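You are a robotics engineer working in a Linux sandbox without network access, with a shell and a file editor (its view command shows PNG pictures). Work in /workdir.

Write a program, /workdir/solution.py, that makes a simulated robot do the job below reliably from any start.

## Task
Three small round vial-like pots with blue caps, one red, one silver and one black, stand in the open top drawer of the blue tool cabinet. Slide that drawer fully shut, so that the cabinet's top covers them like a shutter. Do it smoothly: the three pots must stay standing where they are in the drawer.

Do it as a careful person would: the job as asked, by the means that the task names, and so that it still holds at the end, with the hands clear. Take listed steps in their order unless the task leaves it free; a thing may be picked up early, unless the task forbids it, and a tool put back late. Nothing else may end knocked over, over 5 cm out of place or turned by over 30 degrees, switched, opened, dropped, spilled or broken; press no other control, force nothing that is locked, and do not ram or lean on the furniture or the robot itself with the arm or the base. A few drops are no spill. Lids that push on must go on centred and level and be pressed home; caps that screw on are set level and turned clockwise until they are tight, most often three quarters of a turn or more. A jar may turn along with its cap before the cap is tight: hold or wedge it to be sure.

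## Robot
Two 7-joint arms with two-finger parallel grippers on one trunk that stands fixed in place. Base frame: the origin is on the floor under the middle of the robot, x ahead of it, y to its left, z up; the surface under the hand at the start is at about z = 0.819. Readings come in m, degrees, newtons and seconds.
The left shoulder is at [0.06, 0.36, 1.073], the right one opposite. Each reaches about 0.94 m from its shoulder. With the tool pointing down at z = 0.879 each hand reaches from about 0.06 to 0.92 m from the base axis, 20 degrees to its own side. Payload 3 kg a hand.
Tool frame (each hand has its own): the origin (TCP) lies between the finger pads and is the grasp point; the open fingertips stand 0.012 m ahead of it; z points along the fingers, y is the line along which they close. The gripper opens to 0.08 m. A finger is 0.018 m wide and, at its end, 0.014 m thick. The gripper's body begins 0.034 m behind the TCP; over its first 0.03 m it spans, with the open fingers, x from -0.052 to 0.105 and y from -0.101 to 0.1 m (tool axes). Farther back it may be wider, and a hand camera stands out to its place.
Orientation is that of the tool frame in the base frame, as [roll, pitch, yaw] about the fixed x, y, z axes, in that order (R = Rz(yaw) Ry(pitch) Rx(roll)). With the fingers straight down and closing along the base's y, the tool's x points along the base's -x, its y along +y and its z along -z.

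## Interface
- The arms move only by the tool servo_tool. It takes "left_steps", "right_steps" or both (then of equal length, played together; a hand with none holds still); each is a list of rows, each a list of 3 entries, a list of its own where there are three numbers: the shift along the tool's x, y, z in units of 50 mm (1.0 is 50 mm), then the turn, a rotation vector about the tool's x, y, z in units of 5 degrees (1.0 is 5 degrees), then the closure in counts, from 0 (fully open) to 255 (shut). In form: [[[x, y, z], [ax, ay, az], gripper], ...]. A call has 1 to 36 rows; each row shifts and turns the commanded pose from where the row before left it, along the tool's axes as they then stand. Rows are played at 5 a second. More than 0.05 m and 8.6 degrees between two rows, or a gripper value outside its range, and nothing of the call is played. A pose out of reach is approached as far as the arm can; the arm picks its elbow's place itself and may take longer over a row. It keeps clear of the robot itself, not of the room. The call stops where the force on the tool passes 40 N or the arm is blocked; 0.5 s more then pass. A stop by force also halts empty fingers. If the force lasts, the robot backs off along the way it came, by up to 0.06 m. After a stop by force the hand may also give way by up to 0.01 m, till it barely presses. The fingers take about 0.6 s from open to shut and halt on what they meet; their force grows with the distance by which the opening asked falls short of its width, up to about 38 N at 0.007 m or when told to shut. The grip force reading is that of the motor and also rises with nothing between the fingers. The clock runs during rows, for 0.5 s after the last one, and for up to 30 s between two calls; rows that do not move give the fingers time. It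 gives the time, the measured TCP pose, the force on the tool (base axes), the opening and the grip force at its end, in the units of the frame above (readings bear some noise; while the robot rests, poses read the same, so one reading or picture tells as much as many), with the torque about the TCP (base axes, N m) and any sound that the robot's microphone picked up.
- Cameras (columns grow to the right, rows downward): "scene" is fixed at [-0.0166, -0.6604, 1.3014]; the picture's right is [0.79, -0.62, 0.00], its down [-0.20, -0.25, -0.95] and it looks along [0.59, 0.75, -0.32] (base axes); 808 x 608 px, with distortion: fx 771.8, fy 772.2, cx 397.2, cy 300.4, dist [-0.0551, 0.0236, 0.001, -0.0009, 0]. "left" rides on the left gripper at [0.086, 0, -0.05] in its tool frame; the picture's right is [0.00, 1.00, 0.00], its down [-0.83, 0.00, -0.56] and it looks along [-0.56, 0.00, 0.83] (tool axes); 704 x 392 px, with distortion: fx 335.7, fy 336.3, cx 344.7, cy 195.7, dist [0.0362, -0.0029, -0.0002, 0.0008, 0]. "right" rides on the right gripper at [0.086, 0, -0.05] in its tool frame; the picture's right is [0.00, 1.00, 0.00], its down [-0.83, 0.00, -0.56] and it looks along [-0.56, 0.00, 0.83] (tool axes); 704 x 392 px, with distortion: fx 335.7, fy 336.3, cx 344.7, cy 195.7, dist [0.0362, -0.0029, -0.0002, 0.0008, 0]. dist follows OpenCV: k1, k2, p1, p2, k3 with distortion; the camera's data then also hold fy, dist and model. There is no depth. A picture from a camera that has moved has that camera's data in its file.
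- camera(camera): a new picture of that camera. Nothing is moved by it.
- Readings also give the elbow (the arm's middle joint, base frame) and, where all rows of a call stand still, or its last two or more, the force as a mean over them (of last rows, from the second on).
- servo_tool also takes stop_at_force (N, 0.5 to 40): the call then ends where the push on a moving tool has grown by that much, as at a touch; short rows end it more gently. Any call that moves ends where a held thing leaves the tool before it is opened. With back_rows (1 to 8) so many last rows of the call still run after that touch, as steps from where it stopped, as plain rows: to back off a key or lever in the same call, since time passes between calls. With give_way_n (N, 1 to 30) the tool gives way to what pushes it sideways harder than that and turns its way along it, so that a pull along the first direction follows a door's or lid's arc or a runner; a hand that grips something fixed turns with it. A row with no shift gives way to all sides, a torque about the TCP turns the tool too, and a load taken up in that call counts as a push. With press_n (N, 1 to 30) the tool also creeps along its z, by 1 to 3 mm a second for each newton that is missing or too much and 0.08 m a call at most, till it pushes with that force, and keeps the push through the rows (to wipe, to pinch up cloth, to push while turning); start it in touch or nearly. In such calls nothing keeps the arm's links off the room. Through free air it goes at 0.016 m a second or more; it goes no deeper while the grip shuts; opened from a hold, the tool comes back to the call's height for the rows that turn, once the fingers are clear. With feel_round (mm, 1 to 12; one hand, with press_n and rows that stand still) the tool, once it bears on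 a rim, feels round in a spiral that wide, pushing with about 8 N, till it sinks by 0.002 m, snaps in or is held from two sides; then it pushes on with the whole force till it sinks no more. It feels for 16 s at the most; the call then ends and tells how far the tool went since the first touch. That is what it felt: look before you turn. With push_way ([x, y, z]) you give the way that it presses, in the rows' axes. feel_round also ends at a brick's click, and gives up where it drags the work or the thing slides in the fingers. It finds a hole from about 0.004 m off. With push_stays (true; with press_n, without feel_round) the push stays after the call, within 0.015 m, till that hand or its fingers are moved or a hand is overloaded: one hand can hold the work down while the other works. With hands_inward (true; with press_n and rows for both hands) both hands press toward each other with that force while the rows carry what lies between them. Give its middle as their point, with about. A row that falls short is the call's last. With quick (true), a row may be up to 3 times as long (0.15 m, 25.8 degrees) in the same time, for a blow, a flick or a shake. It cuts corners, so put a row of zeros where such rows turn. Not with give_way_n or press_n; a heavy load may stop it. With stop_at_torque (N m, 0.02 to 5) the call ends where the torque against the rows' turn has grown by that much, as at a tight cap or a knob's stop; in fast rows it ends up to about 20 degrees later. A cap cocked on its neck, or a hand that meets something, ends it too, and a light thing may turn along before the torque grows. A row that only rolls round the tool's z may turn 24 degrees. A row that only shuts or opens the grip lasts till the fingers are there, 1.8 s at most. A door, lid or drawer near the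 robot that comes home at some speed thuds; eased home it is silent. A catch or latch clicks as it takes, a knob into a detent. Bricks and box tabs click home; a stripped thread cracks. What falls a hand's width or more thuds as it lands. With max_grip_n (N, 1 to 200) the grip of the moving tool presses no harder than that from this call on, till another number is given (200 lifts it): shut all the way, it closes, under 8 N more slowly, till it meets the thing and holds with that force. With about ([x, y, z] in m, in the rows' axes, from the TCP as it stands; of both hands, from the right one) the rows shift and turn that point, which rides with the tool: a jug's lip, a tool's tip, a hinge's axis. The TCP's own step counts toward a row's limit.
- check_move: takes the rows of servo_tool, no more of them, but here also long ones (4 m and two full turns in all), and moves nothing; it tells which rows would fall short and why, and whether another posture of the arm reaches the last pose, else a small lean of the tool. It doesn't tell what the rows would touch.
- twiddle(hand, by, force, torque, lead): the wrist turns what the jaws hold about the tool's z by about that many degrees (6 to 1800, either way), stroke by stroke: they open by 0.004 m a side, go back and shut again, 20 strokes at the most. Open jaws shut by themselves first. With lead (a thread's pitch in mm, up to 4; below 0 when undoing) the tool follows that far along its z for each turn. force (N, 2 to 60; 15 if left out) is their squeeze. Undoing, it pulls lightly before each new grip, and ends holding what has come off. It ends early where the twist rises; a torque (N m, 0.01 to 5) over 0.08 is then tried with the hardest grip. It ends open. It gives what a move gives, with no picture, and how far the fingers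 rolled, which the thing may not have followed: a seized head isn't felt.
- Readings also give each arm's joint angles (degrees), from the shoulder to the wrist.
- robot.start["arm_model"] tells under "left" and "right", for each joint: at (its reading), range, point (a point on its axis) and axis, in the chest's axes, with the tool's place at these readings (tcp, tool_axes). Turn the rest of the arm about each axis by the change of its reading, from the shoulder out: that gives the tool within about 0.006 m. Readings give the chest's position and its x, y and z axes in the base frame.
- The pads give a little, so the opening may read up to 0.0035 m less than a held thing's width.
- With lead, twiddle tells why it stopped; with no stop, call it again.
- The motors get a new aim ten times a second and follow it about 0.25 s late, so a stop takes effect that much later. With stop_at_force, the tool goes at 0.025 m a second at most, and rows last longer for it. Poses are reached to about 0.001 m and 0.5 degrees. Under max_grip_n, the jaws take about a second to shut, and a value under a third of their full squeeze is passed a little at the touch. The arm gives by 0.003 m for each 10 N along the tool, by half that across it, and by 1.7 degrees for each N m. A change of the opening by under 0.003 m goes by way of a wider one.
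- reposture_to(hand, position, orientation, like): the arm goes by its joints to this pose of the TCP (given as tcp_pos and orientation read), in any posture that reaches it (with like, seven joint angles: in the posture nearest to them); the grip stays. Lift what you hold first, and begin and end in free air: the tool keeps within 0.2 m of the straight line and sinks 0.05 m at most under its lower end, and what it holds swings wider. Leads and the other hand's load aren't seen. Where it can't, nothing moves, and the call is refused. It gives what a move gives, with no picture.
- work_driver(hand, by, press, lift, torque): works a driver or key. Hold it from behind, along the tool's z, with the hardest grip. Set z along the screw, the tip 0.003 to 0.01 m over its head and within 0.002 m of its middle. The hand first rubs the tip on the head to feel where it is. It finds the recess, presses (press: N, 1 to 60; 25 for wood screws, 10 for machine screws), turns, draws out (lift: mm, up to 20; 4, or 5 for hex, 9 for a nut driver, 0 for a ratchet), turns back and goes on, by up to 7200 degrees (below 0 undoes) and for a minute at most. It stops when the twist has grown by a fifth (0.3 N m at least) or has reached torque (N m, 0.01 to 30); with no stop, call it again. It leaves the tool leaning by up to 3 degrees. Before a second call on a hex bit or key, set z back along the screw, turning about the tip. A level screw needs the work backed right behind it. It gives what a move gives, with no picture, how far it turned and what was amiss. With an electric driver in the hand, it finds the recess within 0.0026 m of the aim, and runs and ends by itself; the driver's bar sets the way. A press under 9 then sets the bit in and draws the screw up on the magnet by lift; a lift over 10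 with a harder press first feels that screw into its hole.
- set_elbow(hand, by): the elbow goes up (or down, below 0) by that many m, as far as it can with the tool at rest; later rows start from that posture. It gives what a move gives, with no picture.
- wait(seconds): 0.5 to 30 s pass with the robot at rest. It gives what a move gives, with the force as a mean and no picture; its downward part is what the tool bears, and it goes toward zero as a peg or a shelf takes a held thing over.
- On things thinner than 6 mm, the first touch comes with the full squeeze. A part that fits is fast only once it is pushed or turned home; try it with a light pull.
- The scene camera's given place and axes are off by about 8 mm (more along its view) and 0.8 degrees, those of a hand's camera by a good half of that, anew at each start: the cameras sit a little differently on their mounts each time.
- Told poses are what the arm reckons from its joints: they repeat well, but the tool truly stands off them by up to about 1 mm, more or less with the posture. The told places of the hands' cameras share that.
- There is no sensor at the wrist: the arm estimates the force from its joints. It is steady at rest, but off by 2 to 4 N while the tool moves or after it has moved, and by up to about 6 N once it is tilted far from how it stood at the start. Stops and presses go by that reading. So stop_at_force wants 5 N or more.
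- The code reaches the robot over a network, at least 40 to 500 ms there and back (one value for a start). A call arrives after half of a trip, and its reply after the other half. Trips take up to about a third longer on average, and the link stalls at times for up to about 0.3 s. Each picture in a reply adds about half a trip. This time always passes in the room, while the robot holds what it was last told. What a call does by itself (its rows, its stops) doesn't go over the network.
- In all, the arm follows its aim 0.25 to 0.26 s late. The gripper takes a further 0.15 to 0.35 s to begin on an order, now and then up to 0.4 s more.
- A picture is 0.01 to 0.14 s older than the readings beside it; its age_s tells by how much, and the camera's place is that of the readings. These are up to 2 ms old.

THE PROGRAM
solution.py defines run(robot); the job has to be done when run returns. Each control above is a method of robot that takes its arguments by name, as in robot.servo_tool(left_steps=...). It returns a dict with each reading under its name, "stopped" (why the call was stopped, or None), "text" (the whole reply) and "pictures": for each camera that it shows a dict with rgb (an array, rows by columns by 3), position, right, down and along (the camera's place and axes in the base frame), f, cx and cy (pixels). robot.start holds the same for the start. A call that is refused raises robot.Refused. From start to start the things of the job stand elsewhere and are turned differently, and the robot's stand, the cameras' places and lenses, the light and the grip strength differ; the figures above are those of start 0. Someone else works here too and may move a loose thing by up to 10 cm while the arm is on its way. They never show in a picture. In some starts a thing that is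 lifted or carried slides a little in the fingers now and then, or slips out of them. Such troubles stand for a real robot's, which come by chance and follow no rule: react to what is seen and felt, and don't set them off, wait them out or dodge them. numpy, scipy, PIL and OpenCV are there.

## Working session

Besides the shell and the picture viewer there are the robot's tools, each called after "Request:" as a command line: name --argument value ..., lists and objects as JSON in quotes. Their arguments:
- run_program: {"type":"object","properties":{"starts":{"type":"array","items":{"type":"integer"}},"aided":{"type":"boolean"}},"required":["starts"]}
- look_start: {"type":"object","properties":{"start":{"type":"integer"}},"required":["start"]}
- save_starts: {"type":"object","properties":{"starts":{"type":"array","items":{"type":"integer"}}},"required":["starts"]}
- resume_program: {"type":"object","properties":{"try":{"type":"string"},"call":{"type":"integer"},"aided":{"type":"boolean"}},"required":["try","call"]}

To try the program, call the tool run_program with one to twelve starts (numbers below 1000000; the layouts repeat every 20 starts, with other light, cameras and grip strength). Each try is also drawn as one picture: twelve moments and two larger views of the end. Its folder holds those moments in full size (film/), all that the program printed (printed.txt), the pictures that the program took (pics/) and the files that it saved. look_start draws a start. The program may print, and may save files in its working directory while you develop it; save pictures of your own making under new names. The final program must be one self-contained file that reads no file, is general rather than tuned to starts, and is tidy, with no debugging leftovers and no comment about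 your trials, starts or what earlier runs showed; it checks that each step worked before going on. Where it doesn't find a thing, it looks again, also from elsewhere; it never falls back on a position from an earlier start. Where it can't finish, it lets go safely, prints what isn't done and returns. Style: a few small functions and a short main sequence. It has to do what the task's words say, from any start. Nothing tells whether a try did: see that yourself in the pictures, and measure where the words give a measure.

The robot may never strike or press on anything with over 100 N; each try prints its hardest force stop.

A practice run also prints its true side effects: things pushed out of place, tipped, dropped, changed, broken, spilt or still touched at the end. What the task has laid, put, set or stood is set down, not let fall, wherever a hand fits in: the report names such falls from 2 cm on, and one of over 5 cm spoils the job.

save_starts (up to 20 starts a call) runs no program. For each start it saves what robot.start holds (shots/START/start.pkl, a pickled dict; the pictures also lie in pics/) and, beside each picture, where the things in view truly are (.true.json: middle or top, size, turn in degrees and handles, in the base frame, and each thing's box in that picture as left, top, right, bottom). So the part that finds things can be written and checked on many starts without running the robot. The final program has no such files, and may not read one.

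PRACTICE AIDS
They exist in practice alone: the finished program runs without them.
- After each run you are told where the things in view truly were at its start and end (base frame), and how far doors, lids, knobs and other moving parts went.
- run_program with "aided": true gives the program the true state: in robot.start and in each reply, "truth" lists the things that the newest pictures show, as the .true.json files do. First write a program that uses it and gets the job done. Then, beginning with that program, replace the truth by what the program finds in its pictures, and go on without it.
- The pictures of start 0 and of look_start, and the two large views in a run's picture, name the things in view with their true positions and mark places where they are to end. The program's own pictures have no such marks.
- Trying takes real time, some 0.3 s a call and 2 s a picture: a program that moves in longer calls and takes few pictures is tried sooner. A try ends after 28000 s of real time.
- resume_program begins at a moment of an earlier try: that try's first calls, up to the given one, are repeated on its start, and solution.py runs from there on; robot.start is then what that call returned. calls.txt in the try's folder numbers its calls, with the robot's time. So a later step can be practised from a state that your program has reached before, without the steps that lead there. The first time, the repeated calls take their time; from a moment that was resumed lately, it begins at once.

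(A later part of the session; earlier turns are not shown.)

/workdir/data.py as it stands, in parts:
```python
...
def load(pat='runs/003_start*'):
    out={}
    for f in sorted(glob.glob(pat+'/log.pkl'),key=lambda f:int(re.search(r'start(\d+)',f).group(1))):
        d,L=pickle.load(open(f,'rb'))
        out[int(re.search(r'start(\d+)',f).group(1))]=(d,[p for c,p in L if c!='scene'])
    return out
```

View /workdir/view/a.png

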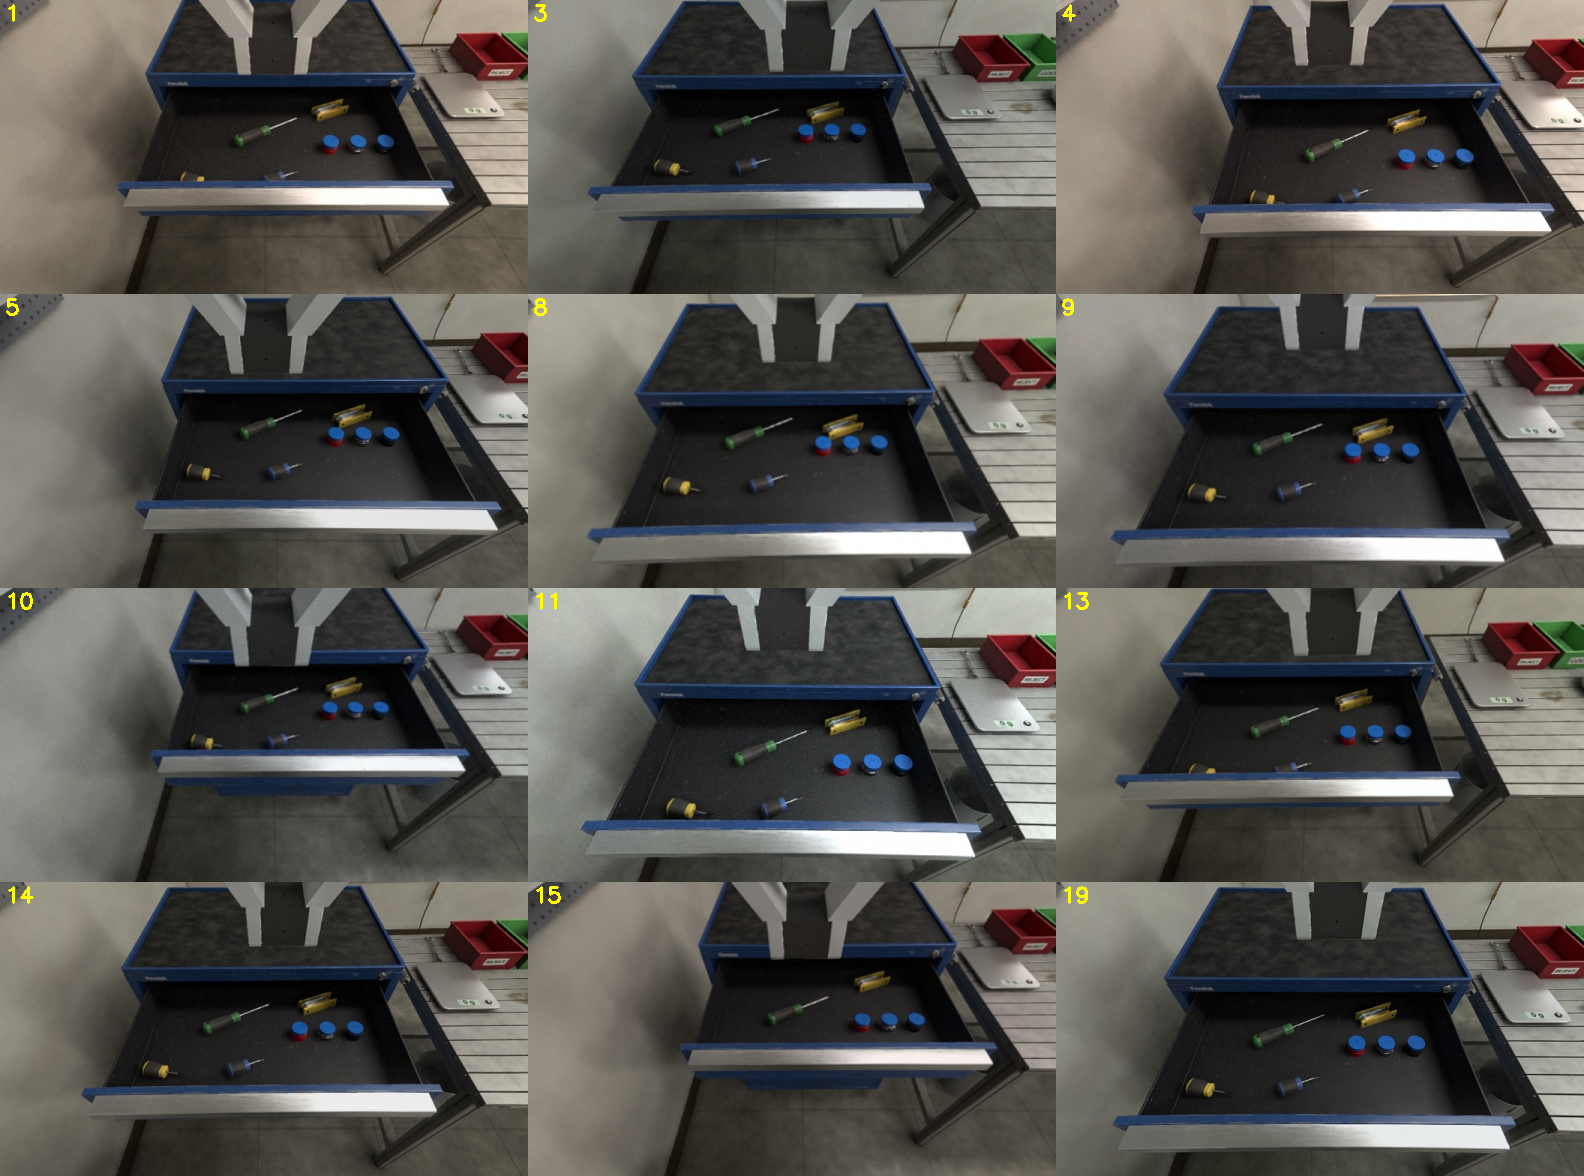

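View /workdir/view/b.png

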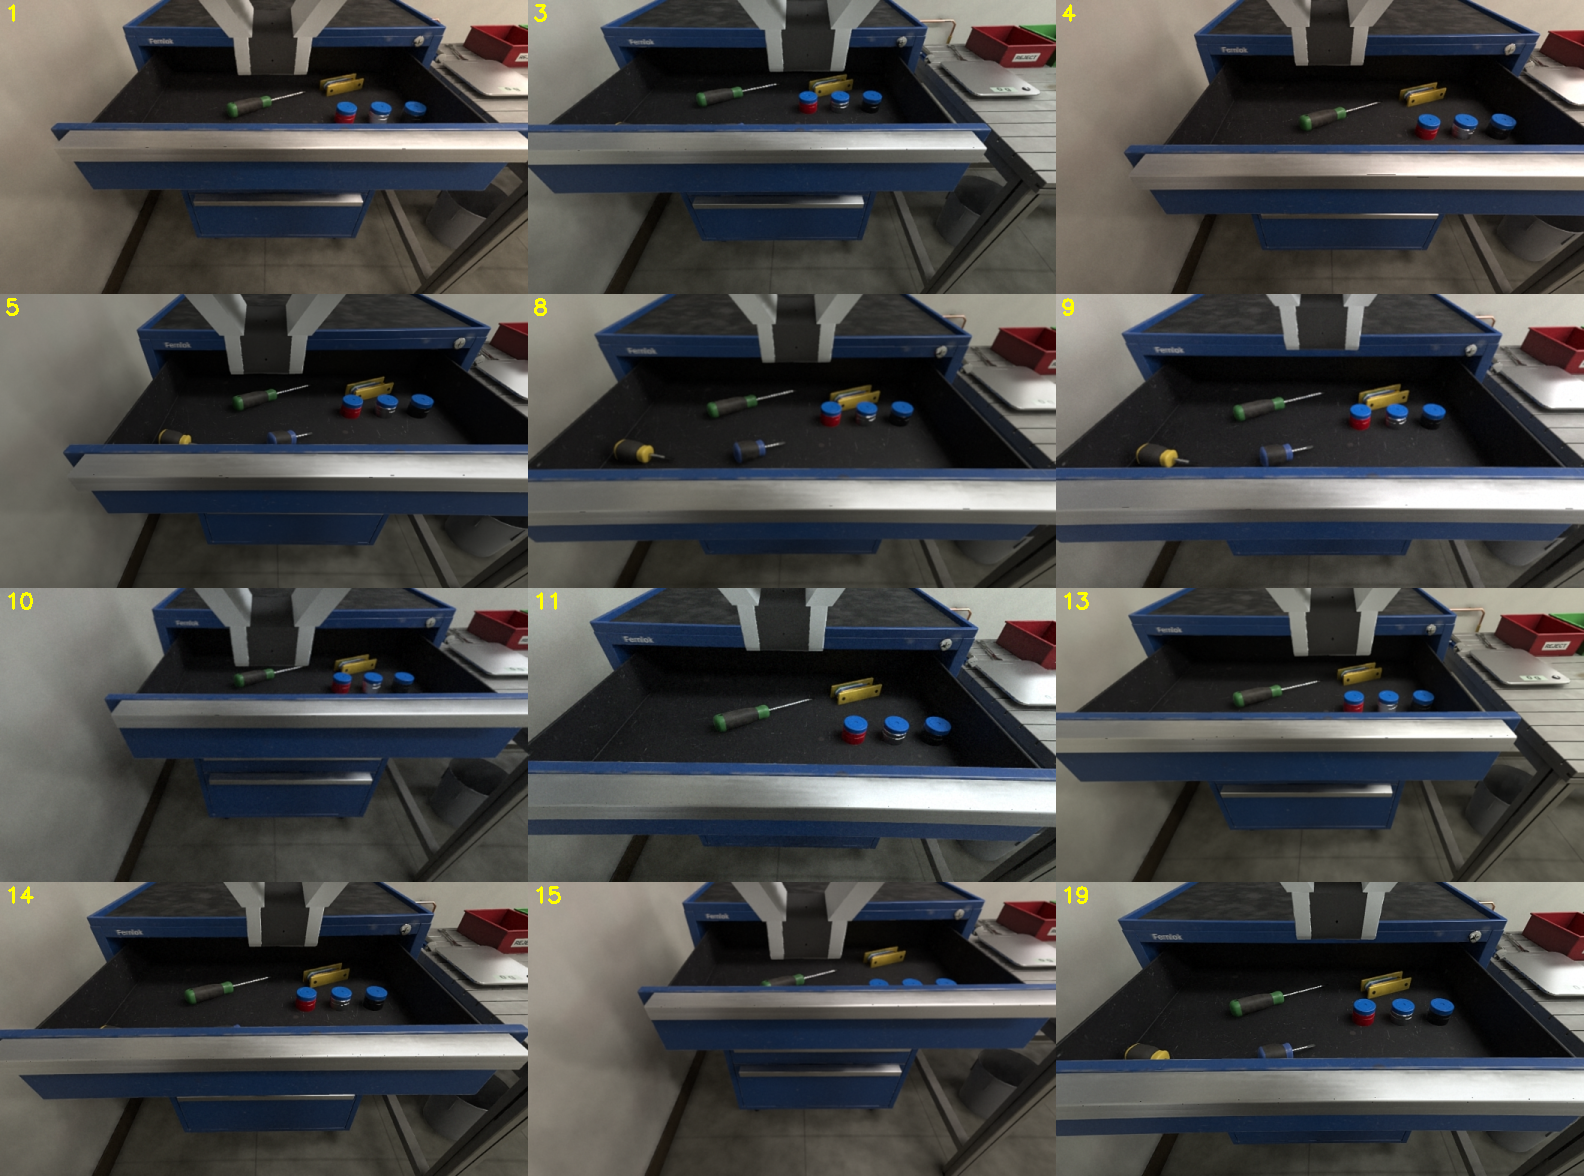

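View /workdir/view/d.png

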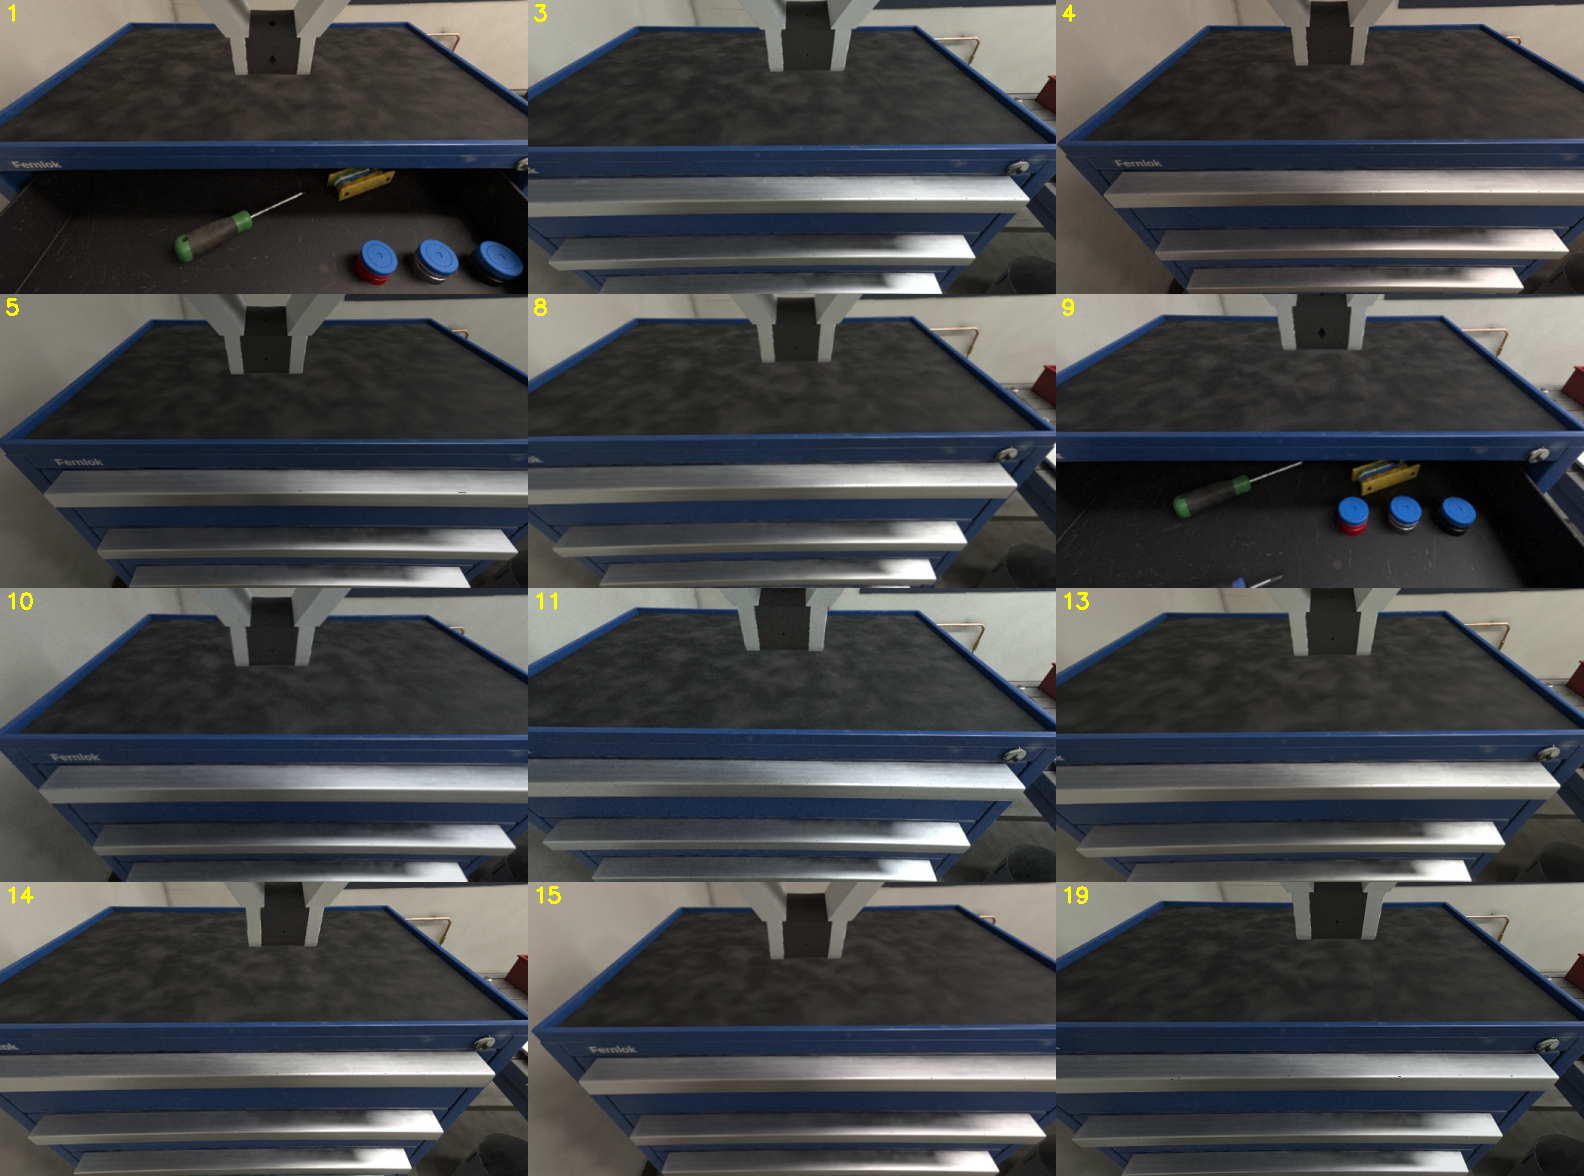

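View /workdir/runs/003_start14/film.png

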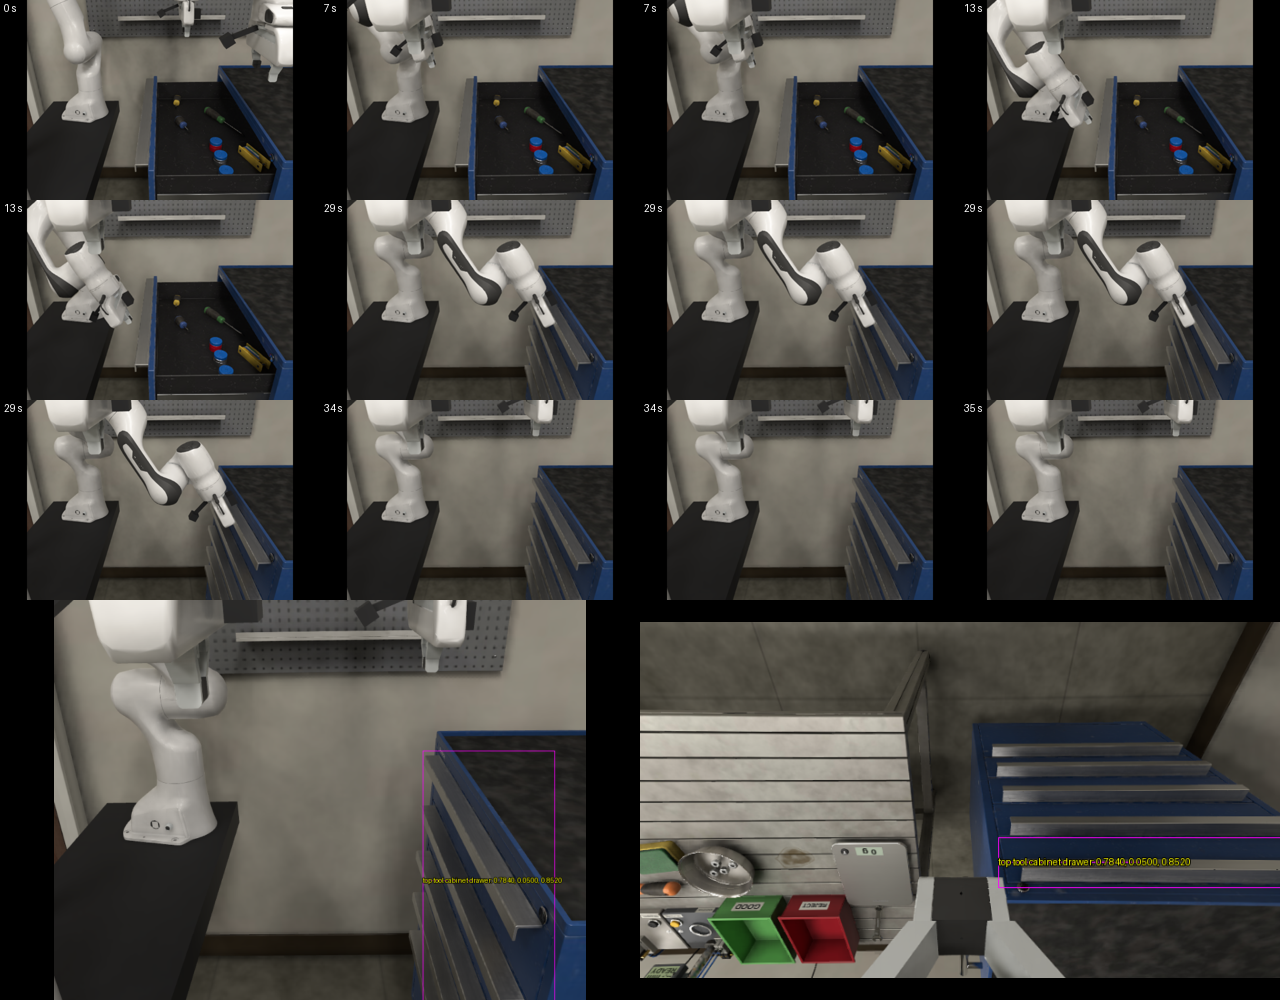

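```bash
cd /workdir; cat > vis.py <<'E'
import cv2, numpy as np
from collections import namedtuple
Edge = namedtuple("Edge", "row begins pixels rays normal eye")

def blue_mask(rgb):
    r, g, b = cv2.GaussianBlur(rgb.astype(np.float32), (0, 0), 1.5, sigmaY=0.6).transpose(2, 0, 1)
    return (b > 1.3 * r + 8) & (b > 1.1 * g + 4)

def unproject(pic, pixels):
    lens = np.array([[pic["f"], 0, pic["cx"]], [0, pic.get("fy", pic["f"]), pic["cy"]], [0, 0, 1]])
    flat = cv2.undistortPoints(pixels.reshape(-1, 1, 2).astype(float), lens, np.array(pic.get("dist", np.zeros(5)), float))
    return flat.reshape(-1, 2)

def blue_edges(pic):
    change = np.diff(blue_mask(pic["rgb"]).astype(int), axis=0)
    axes = np.array([pic["right"], pic["down"], pic["along"]])
    slopes = np.linspace(-0.5, 0.5, 251)
    edges = []
    for sign in (1, -1):
        v, u = np.nonzero(change == sign)
        pixels = np.column_stack([u, v + 0.5])
        while len(pixels) >= 130:
            x, y = unproject(pic, pixels).T * pic["f"]
            votes = np.array([np.histogram(y - s * x, 400, (-400, 400))[0] for s in slopes])
            i, j = np.unravel_index(votes.argmax(), votes.shape)
            line = (slopes[i], 2 * j - 399)
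            for _ in range(3):
                on = abs(y - np.polyval(line, x)) < 1.5
                line = np.polyfit(x[on], y[on], 1)
            if on.sum() < 130:
                break
            rays = np.column_stack([x[on], y[on], np.full(on.sum(), pic["f"])]) @ axes
            normal = np.array([line[0], -1, line[1] / pic["f"]]) @ axes
            edges.append(Edge(line[1], sign > 0, pixels[on], rays, normal / np.linalg.norm(normal), np.array(pic["position"])))
            pixels = pixels[abs(y - np.polyval(line, x)) > 3]
    return sorted(edges, key=lambda e: e.row)
E
cat > t1.py <<'E'
import cv2,numpy as np,data,vis,time
D=data.load()
for k,n in ((0,'a'),(1,'b')):
    ims=[]
    for s,(d,L) in D.items():
        t=time.time();E=vis.blue_edges(L[k]);t=time.time()-t
        im=L[k]['rgb'][:,:,::-1].copy()
        m=vis.blue_mask(L[k]['rgb']); im[m]=(255,120,60)
        for e in E:
            for u,v in e.pixels: im[int(v),int(u)]=(0,255,0) if e.begins else (0,0,255)
        print(s,k,round(t,2),[(round(e.row),'B' if e.begins else 'e',len(e.pixels)) for e in E])
        ims.append(cv2.putText(im[::-1,::-1].copy(),str(s),(5,20),0,0.7,(0,255,255),2))
    cv2.imwrite(f'view/{n}.png',np.vstack([np.hstack(ims[i:i+3]) for i in range(0,12,3)]))
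E
python3 t1.py
```

```text
1 0 0.11 [(-90, 'B', 259), (-85, 'e', 321), (-53, 'B', 436), (-45, 'e', 424), (79, 'B', 298), (98, 'e', 248)]
3 0 0.1 [(-95, 'B', 369), (-90, 'e', 382), (-58, 'B', 425), (-49, 'e', 451), (76, 'B', 304), (96, 'e', 344)]
4 0 0.08 [(-84, 'B', 443), (-76, 'e', 432), (63, 'B', 306), (83, 'e', 359)]
5 0 0.08 [(-88, 'B', 459), (-79, 'e', 476), (62, 'B', 318), (82, 'e', 363)]
8 0 0.07 [(-120, 'B', 391), (-110, 'e', 457), (46, 'B', 319), (67, 'e', 377)]
9 0 0.09 [(-126, 'B', 515), (-115, 'e', 510), (43, 'B', 331), (64, 'e', 380), (170, 'B', 147), (176, 'e', 153)]
10 0 0.11 [(-80, 'B', 174), (-66, 'B', 175), (-56, 'e', 369), (-27, 'B', 394), (-19, 'e', 411), (92, 'B', 185), (113, 'e', 222)]
11 0 0.08 [(-125, 'B', 444), (-113, 'e', 504), (46, 'B', 334), (68, 'e', 384)]
13 0 0.1 [(-95, 'B', 367), (-91, 'e', 369), (-58, 'B', 441), (-49, 'e', 439), (76, 'B', 304), (97, 'e', 345)]
14 0 0.07 [(-83, 'B', 447), (-75, 'e', 474), (63, 'B', 307), (83, 'e', 357)]
15 0 0.11 [(-79, 'B', 172), (-65, 'B', 173), (-56, 'e', 366), (-26, 'B', 393), (-18, 'e', 398), (93, 'B', 188), (113, 'e', 225)]
19 0 0.09 [(-125, 'B', 365), (-113, 'e', 491), (48, 'B', 329), (69, 'e', 388), (185, 'e', 131)]
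1 1 0.13 [(-119, 'B', 209), (-79, 'e', 226), (-61, 'B', 233), (-55, 'B', 262), (-21, 'e', 565), (23, 'B', 526), (31, 'e', 625), (131, 'B', 246), (157, 'e', 257)]
3 1 0.13 [(-123, 'B', 213), (-82, 'e', 228), (-65, 'B', 223), (-59, 'B', 268), (-23, 'e', 583), (22, 'B', 589), (31, 'e', 602), (130, 'B', 221), (158, 'e', 267)]
4 1 0.12 [(-135, 'B', 218), (-96, 'e', 236), (-88, 'B', 541), (-58, 'e', 569), (-7, 'B', 538), (3, 'e', 589), (121, 'B', 279), (147, 'e', 319)]
5 1 0.11 [(-136, 'B', 221), (-97, 'e', 233), (-95, 'B', 537), (-67, 'e', 578), (-15, 'B', 517), (-4, 'e', 577), (119, 'B', 278), (147, 'e', 296)]
8 1 0.11 [(-148, 'B', 226), (-129, 'B', 383), (-109, 'e', 676), (-49, 'B', 505), (-37, 'e', 683), (109, 'B', 302), (139, 'e', 356)]
9 1 0.11 [(-150, 'B', 228), (-129, 'B', 407), (-108, 'e', 685), (-49, 'B', 444), (-34, 'e', 680), (111, 'B', 402), (141, 'e', 355)]
10 1 0.13 [(-109, 'B', 205), (-67, 'e', 216), (-50, 'B', 202), (-35, 'e', 236), (-30, 'B', 462), (9, 'e', 533), (47, 'B', 525), (55, 'e', 506), (140, 'B', 213), (166, 'e', 207)]
11 1 0.1 [(-148, 'B', 229), (-133, 'B', 420), (-114, 'e', 683), (-54, 'B', 519), (-38, 'e', 704), (113, 'B', 300), (144, 'e', 358)]
13 1 0.13 [(-124, 'B', 212), (-83, 'e', 229), (-65, 'B', 235), (-59, 'B', 268), (-23, 'e', 537), (22, 'B', 583), (31, 'e', 593), (130, 'B', 245), (157, 'e', 278)]
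14 1 0.11 [(-135, 'B', 219), (-95, 'e', 236), (-88, 'B', 558), (-57, 'e', 627), (-7, 'B', 568), (3, 'e', 680), (121, 'B', 279), (149, 'e', 318)]
15 1 0.13 [(-106, 'B', 203), (-64, 'e', 216), (-47, 'B', 206), (-32, 'e', 236), (-27, 'B', 456), (12, 'e', 525), (50, 'B', 519), (57, 'e', 419), (142, 'B', 204), (167, 'e', 208)]
19 1 0.12 [(-150, 'B', 230), (-134, 'B', 419), (-115, 'e', 694), (-55, 'B', 452), (-51, 'B', 194), (-39, 'e', 697), (113, 'B', 414), (143, 'e', 358)]
```

View /workdir/view/a.png

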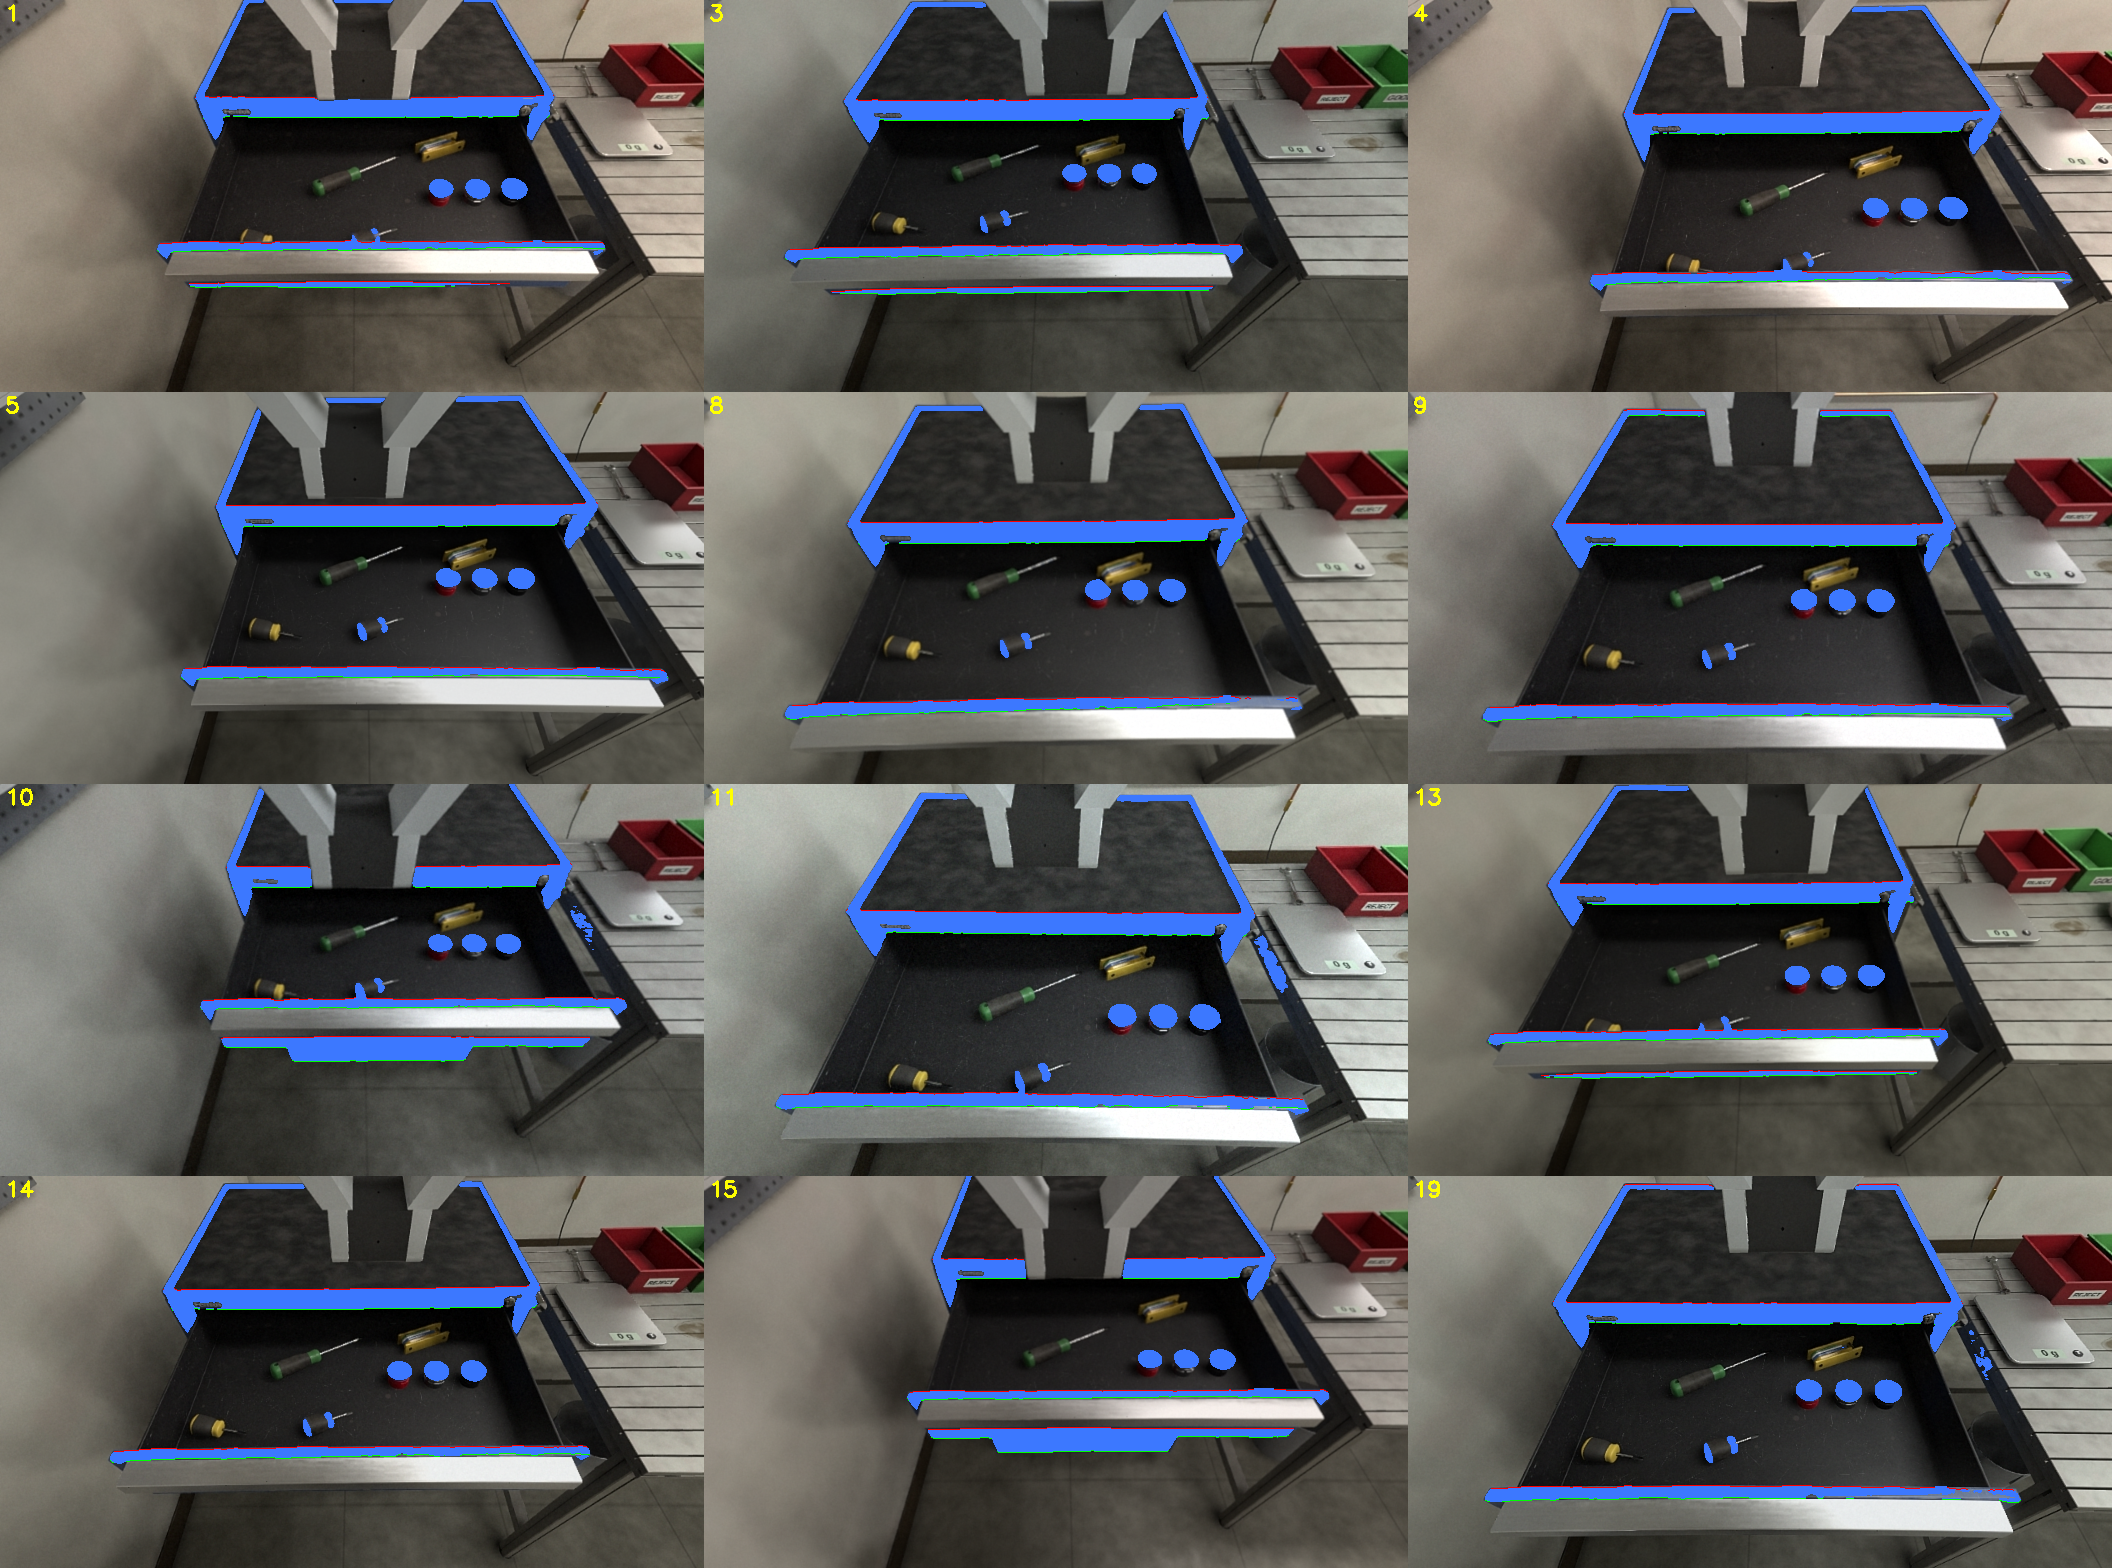

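```bash
cd /workdir; python3 - <<'E'
s=open('vis.py').read()
a=s.index('def blue_mask');b=s.index('def unproject')
s=s[:a]+'''def blue_mask(rgb):
    smooth = cv2.GaussianBlur(rgb.astype(np.float32), (0, 0), 1.5, sigmaY=0.6) + 1
    cast = np.median((smooth / smooth.mean(axis=2, keepdims=True)).reshape(-1, 3), axis=0)
    r, g, b = (smooth / cast).transpose(2, 0, 1)
    return (b > 1.15 * r + 13) & (b > 1.05 * g + 6)

'''+s[b:]
s+='''
def hit(edge, z):
    return edge.eye + edge.rays * ((z - edge.eye[2]) / edge.rays[:, 2:])
def cut(a, b):
    reach = (b.eye - a.eye) @ b.normal / (a.rays @ b.normal)
    return a.eye + a.rays * reach[:, None]
def gaps(pic):
    E = blue_edges(pic)
    return [(a, b) for a, b in zip(E, E[1:]) if not a.begins and b.begins]
'''
open('vis.py','w').write(s)
E
cat > t2.py <<'E'
import cv2,numpy as np,data,vis,time
np.set_printoptions(precision=4,suppress=True,linewidth=200)
D=data.load(); R=[]
for s,(d,L) in D.items():
    h=np.array(d['handles'][0])
    G=[vis.gaps(p) for p in L[:3]]
    o=[int(np.argmax([ (b.row-a.row)*(b.row<160 or k<1)*(a.row<70 if k==0 else True) for a,b in g])) for k,g in enumerate(G)]
    A,B,C=[g[i] for g,i in zip(G,o)]
    f=vis.cut(A[0],B[0]);c=vis.cut(A[1],B[1])
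    def line(P):
        px=np.polyfit(P[:,1]-h[1],P[:,0]-h[0],1);pz=np.polyfit(P[:,1]-h[1],P[:,2],1)
        return [px[1],pz[1],px[0],pz[0]]
    ends=np.percentile(f[:,1],[1,99])-h[1]
    jun=vis.cut(G[1][o[1]-1][1],[e for e in vis.blue_edges(L[0]) if e.begins and e.row<A[0].row][-1])
    EC=vis.blue_edges(L[2])
    lipC=min([g for g in G[2] if g[1].row-g[0].row>30],key=lambda g:g[0].row)[0]
    lip=vis.cut(G[1][o[1]-1][0],lipC)
    r=line(f)+line(c)+[ends.mean(),ends[1]-ends[0]]+line(jun)[:2]+line(lip)[:2]
    R.append(r);print(s,np.array(r))
print(np.mean(R,0));print(np.std(R,0))
E
python3 t2.py; python3 t1.py > /dev/null
```

```text
1 [ 0.049   0.9281 -0.0031 -0.004   0.3302  0.9302 -0.0022 -0.002  -0.0014  0.619   0.0334  0.9268 -0.0037  0.9048]
3 [ 0.0393  0.9314 -0.0024 -0.0085  0.3227  0.9283 -0.0026 -0.0058 -0.0078  0.6128  0.0234  0.9306 -0.0121  0.9078]
4 [ 0.048   0.9316 -0.0048 -0.0035  0.3285  0.9307  0.0014 -0.0045 -0.0007  0.6121  0.032   0.9311 -0.0034  0.9086]
5 [ 0.044   0.9271  0.0049 -0.0051  0.3267  0.9307  0.0058 -0.0026 -0.0018  0.6187  0.0288  0.9259 -0.0058  0.9009]
8 [ 0.0539  0.9278 -0.006  -0.0055  0.3351  0.9327 -0.0006 -0.0069 -0.0007  0.6144  0.0386  0.9271  0.0031  0.9036]
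9 [ 0.0474  0.9342  0.0041 -0.0051  0.3297  0.9339  0.0072 -0.0033 -0.0022  0.6113  0.0325  0.9326 -0.0009  0.9074]
10 [ 0.0435  0.9286 -0.0041 -0.0027  0.3264  0.9285  0.0049 -0.0024 -0.0017  0.6188  0.0275  0.9266 -0.0061  0.901 ]
11 [ 0.0486  0.9295  0.0095  0.0024  0.3302  0.9383  0.0065  0.0057  0.0043  0.6222  0.0332  0.9277 -0.0042  0.9061]
13 [ 0.0409  0.9323 -0.0051 -0.008   0.3252  0.9307 -0.0023 -0.0069 -0.0063  0.6172  0.0252  0.9309 -0.0094  0.9063]
14 [ 0.0516  0.9305 -0.0022 -0.0097  0.3321  0.9323 -0.0016 -0.0063 -0.0098  0.612   0.0357  0.93    0.0017  0.9054]
15 [ 0.0473  0.9281 -0.0046 -0.0062  0.3316  0.9277  0.0019 -0.0074 -0.0047  0.6185  0.0322  0.9256 -0.0195  0.9147]
19 [ 0.047   0.9312 -0.0025 -0.0048  0.3317  0.9386 -0.0028 -0.0009 -0.0033  0.6225  0.0318  0.9295 -0.0041  0.9058]
[ 0.0467  0.93   -0.0013 -0.0051  0.3292  0.9319  0.0013 -0.0036 -0.003   0.6166  0.0312  0.9287 -0.0054  0.906 ]
[0.004  0.0021 0.0046 0.003  0.0033 0.0034 0.0037 0.0035 0.0036 0.0038 0.0041 0.0023 0.0059 0.0035]
```

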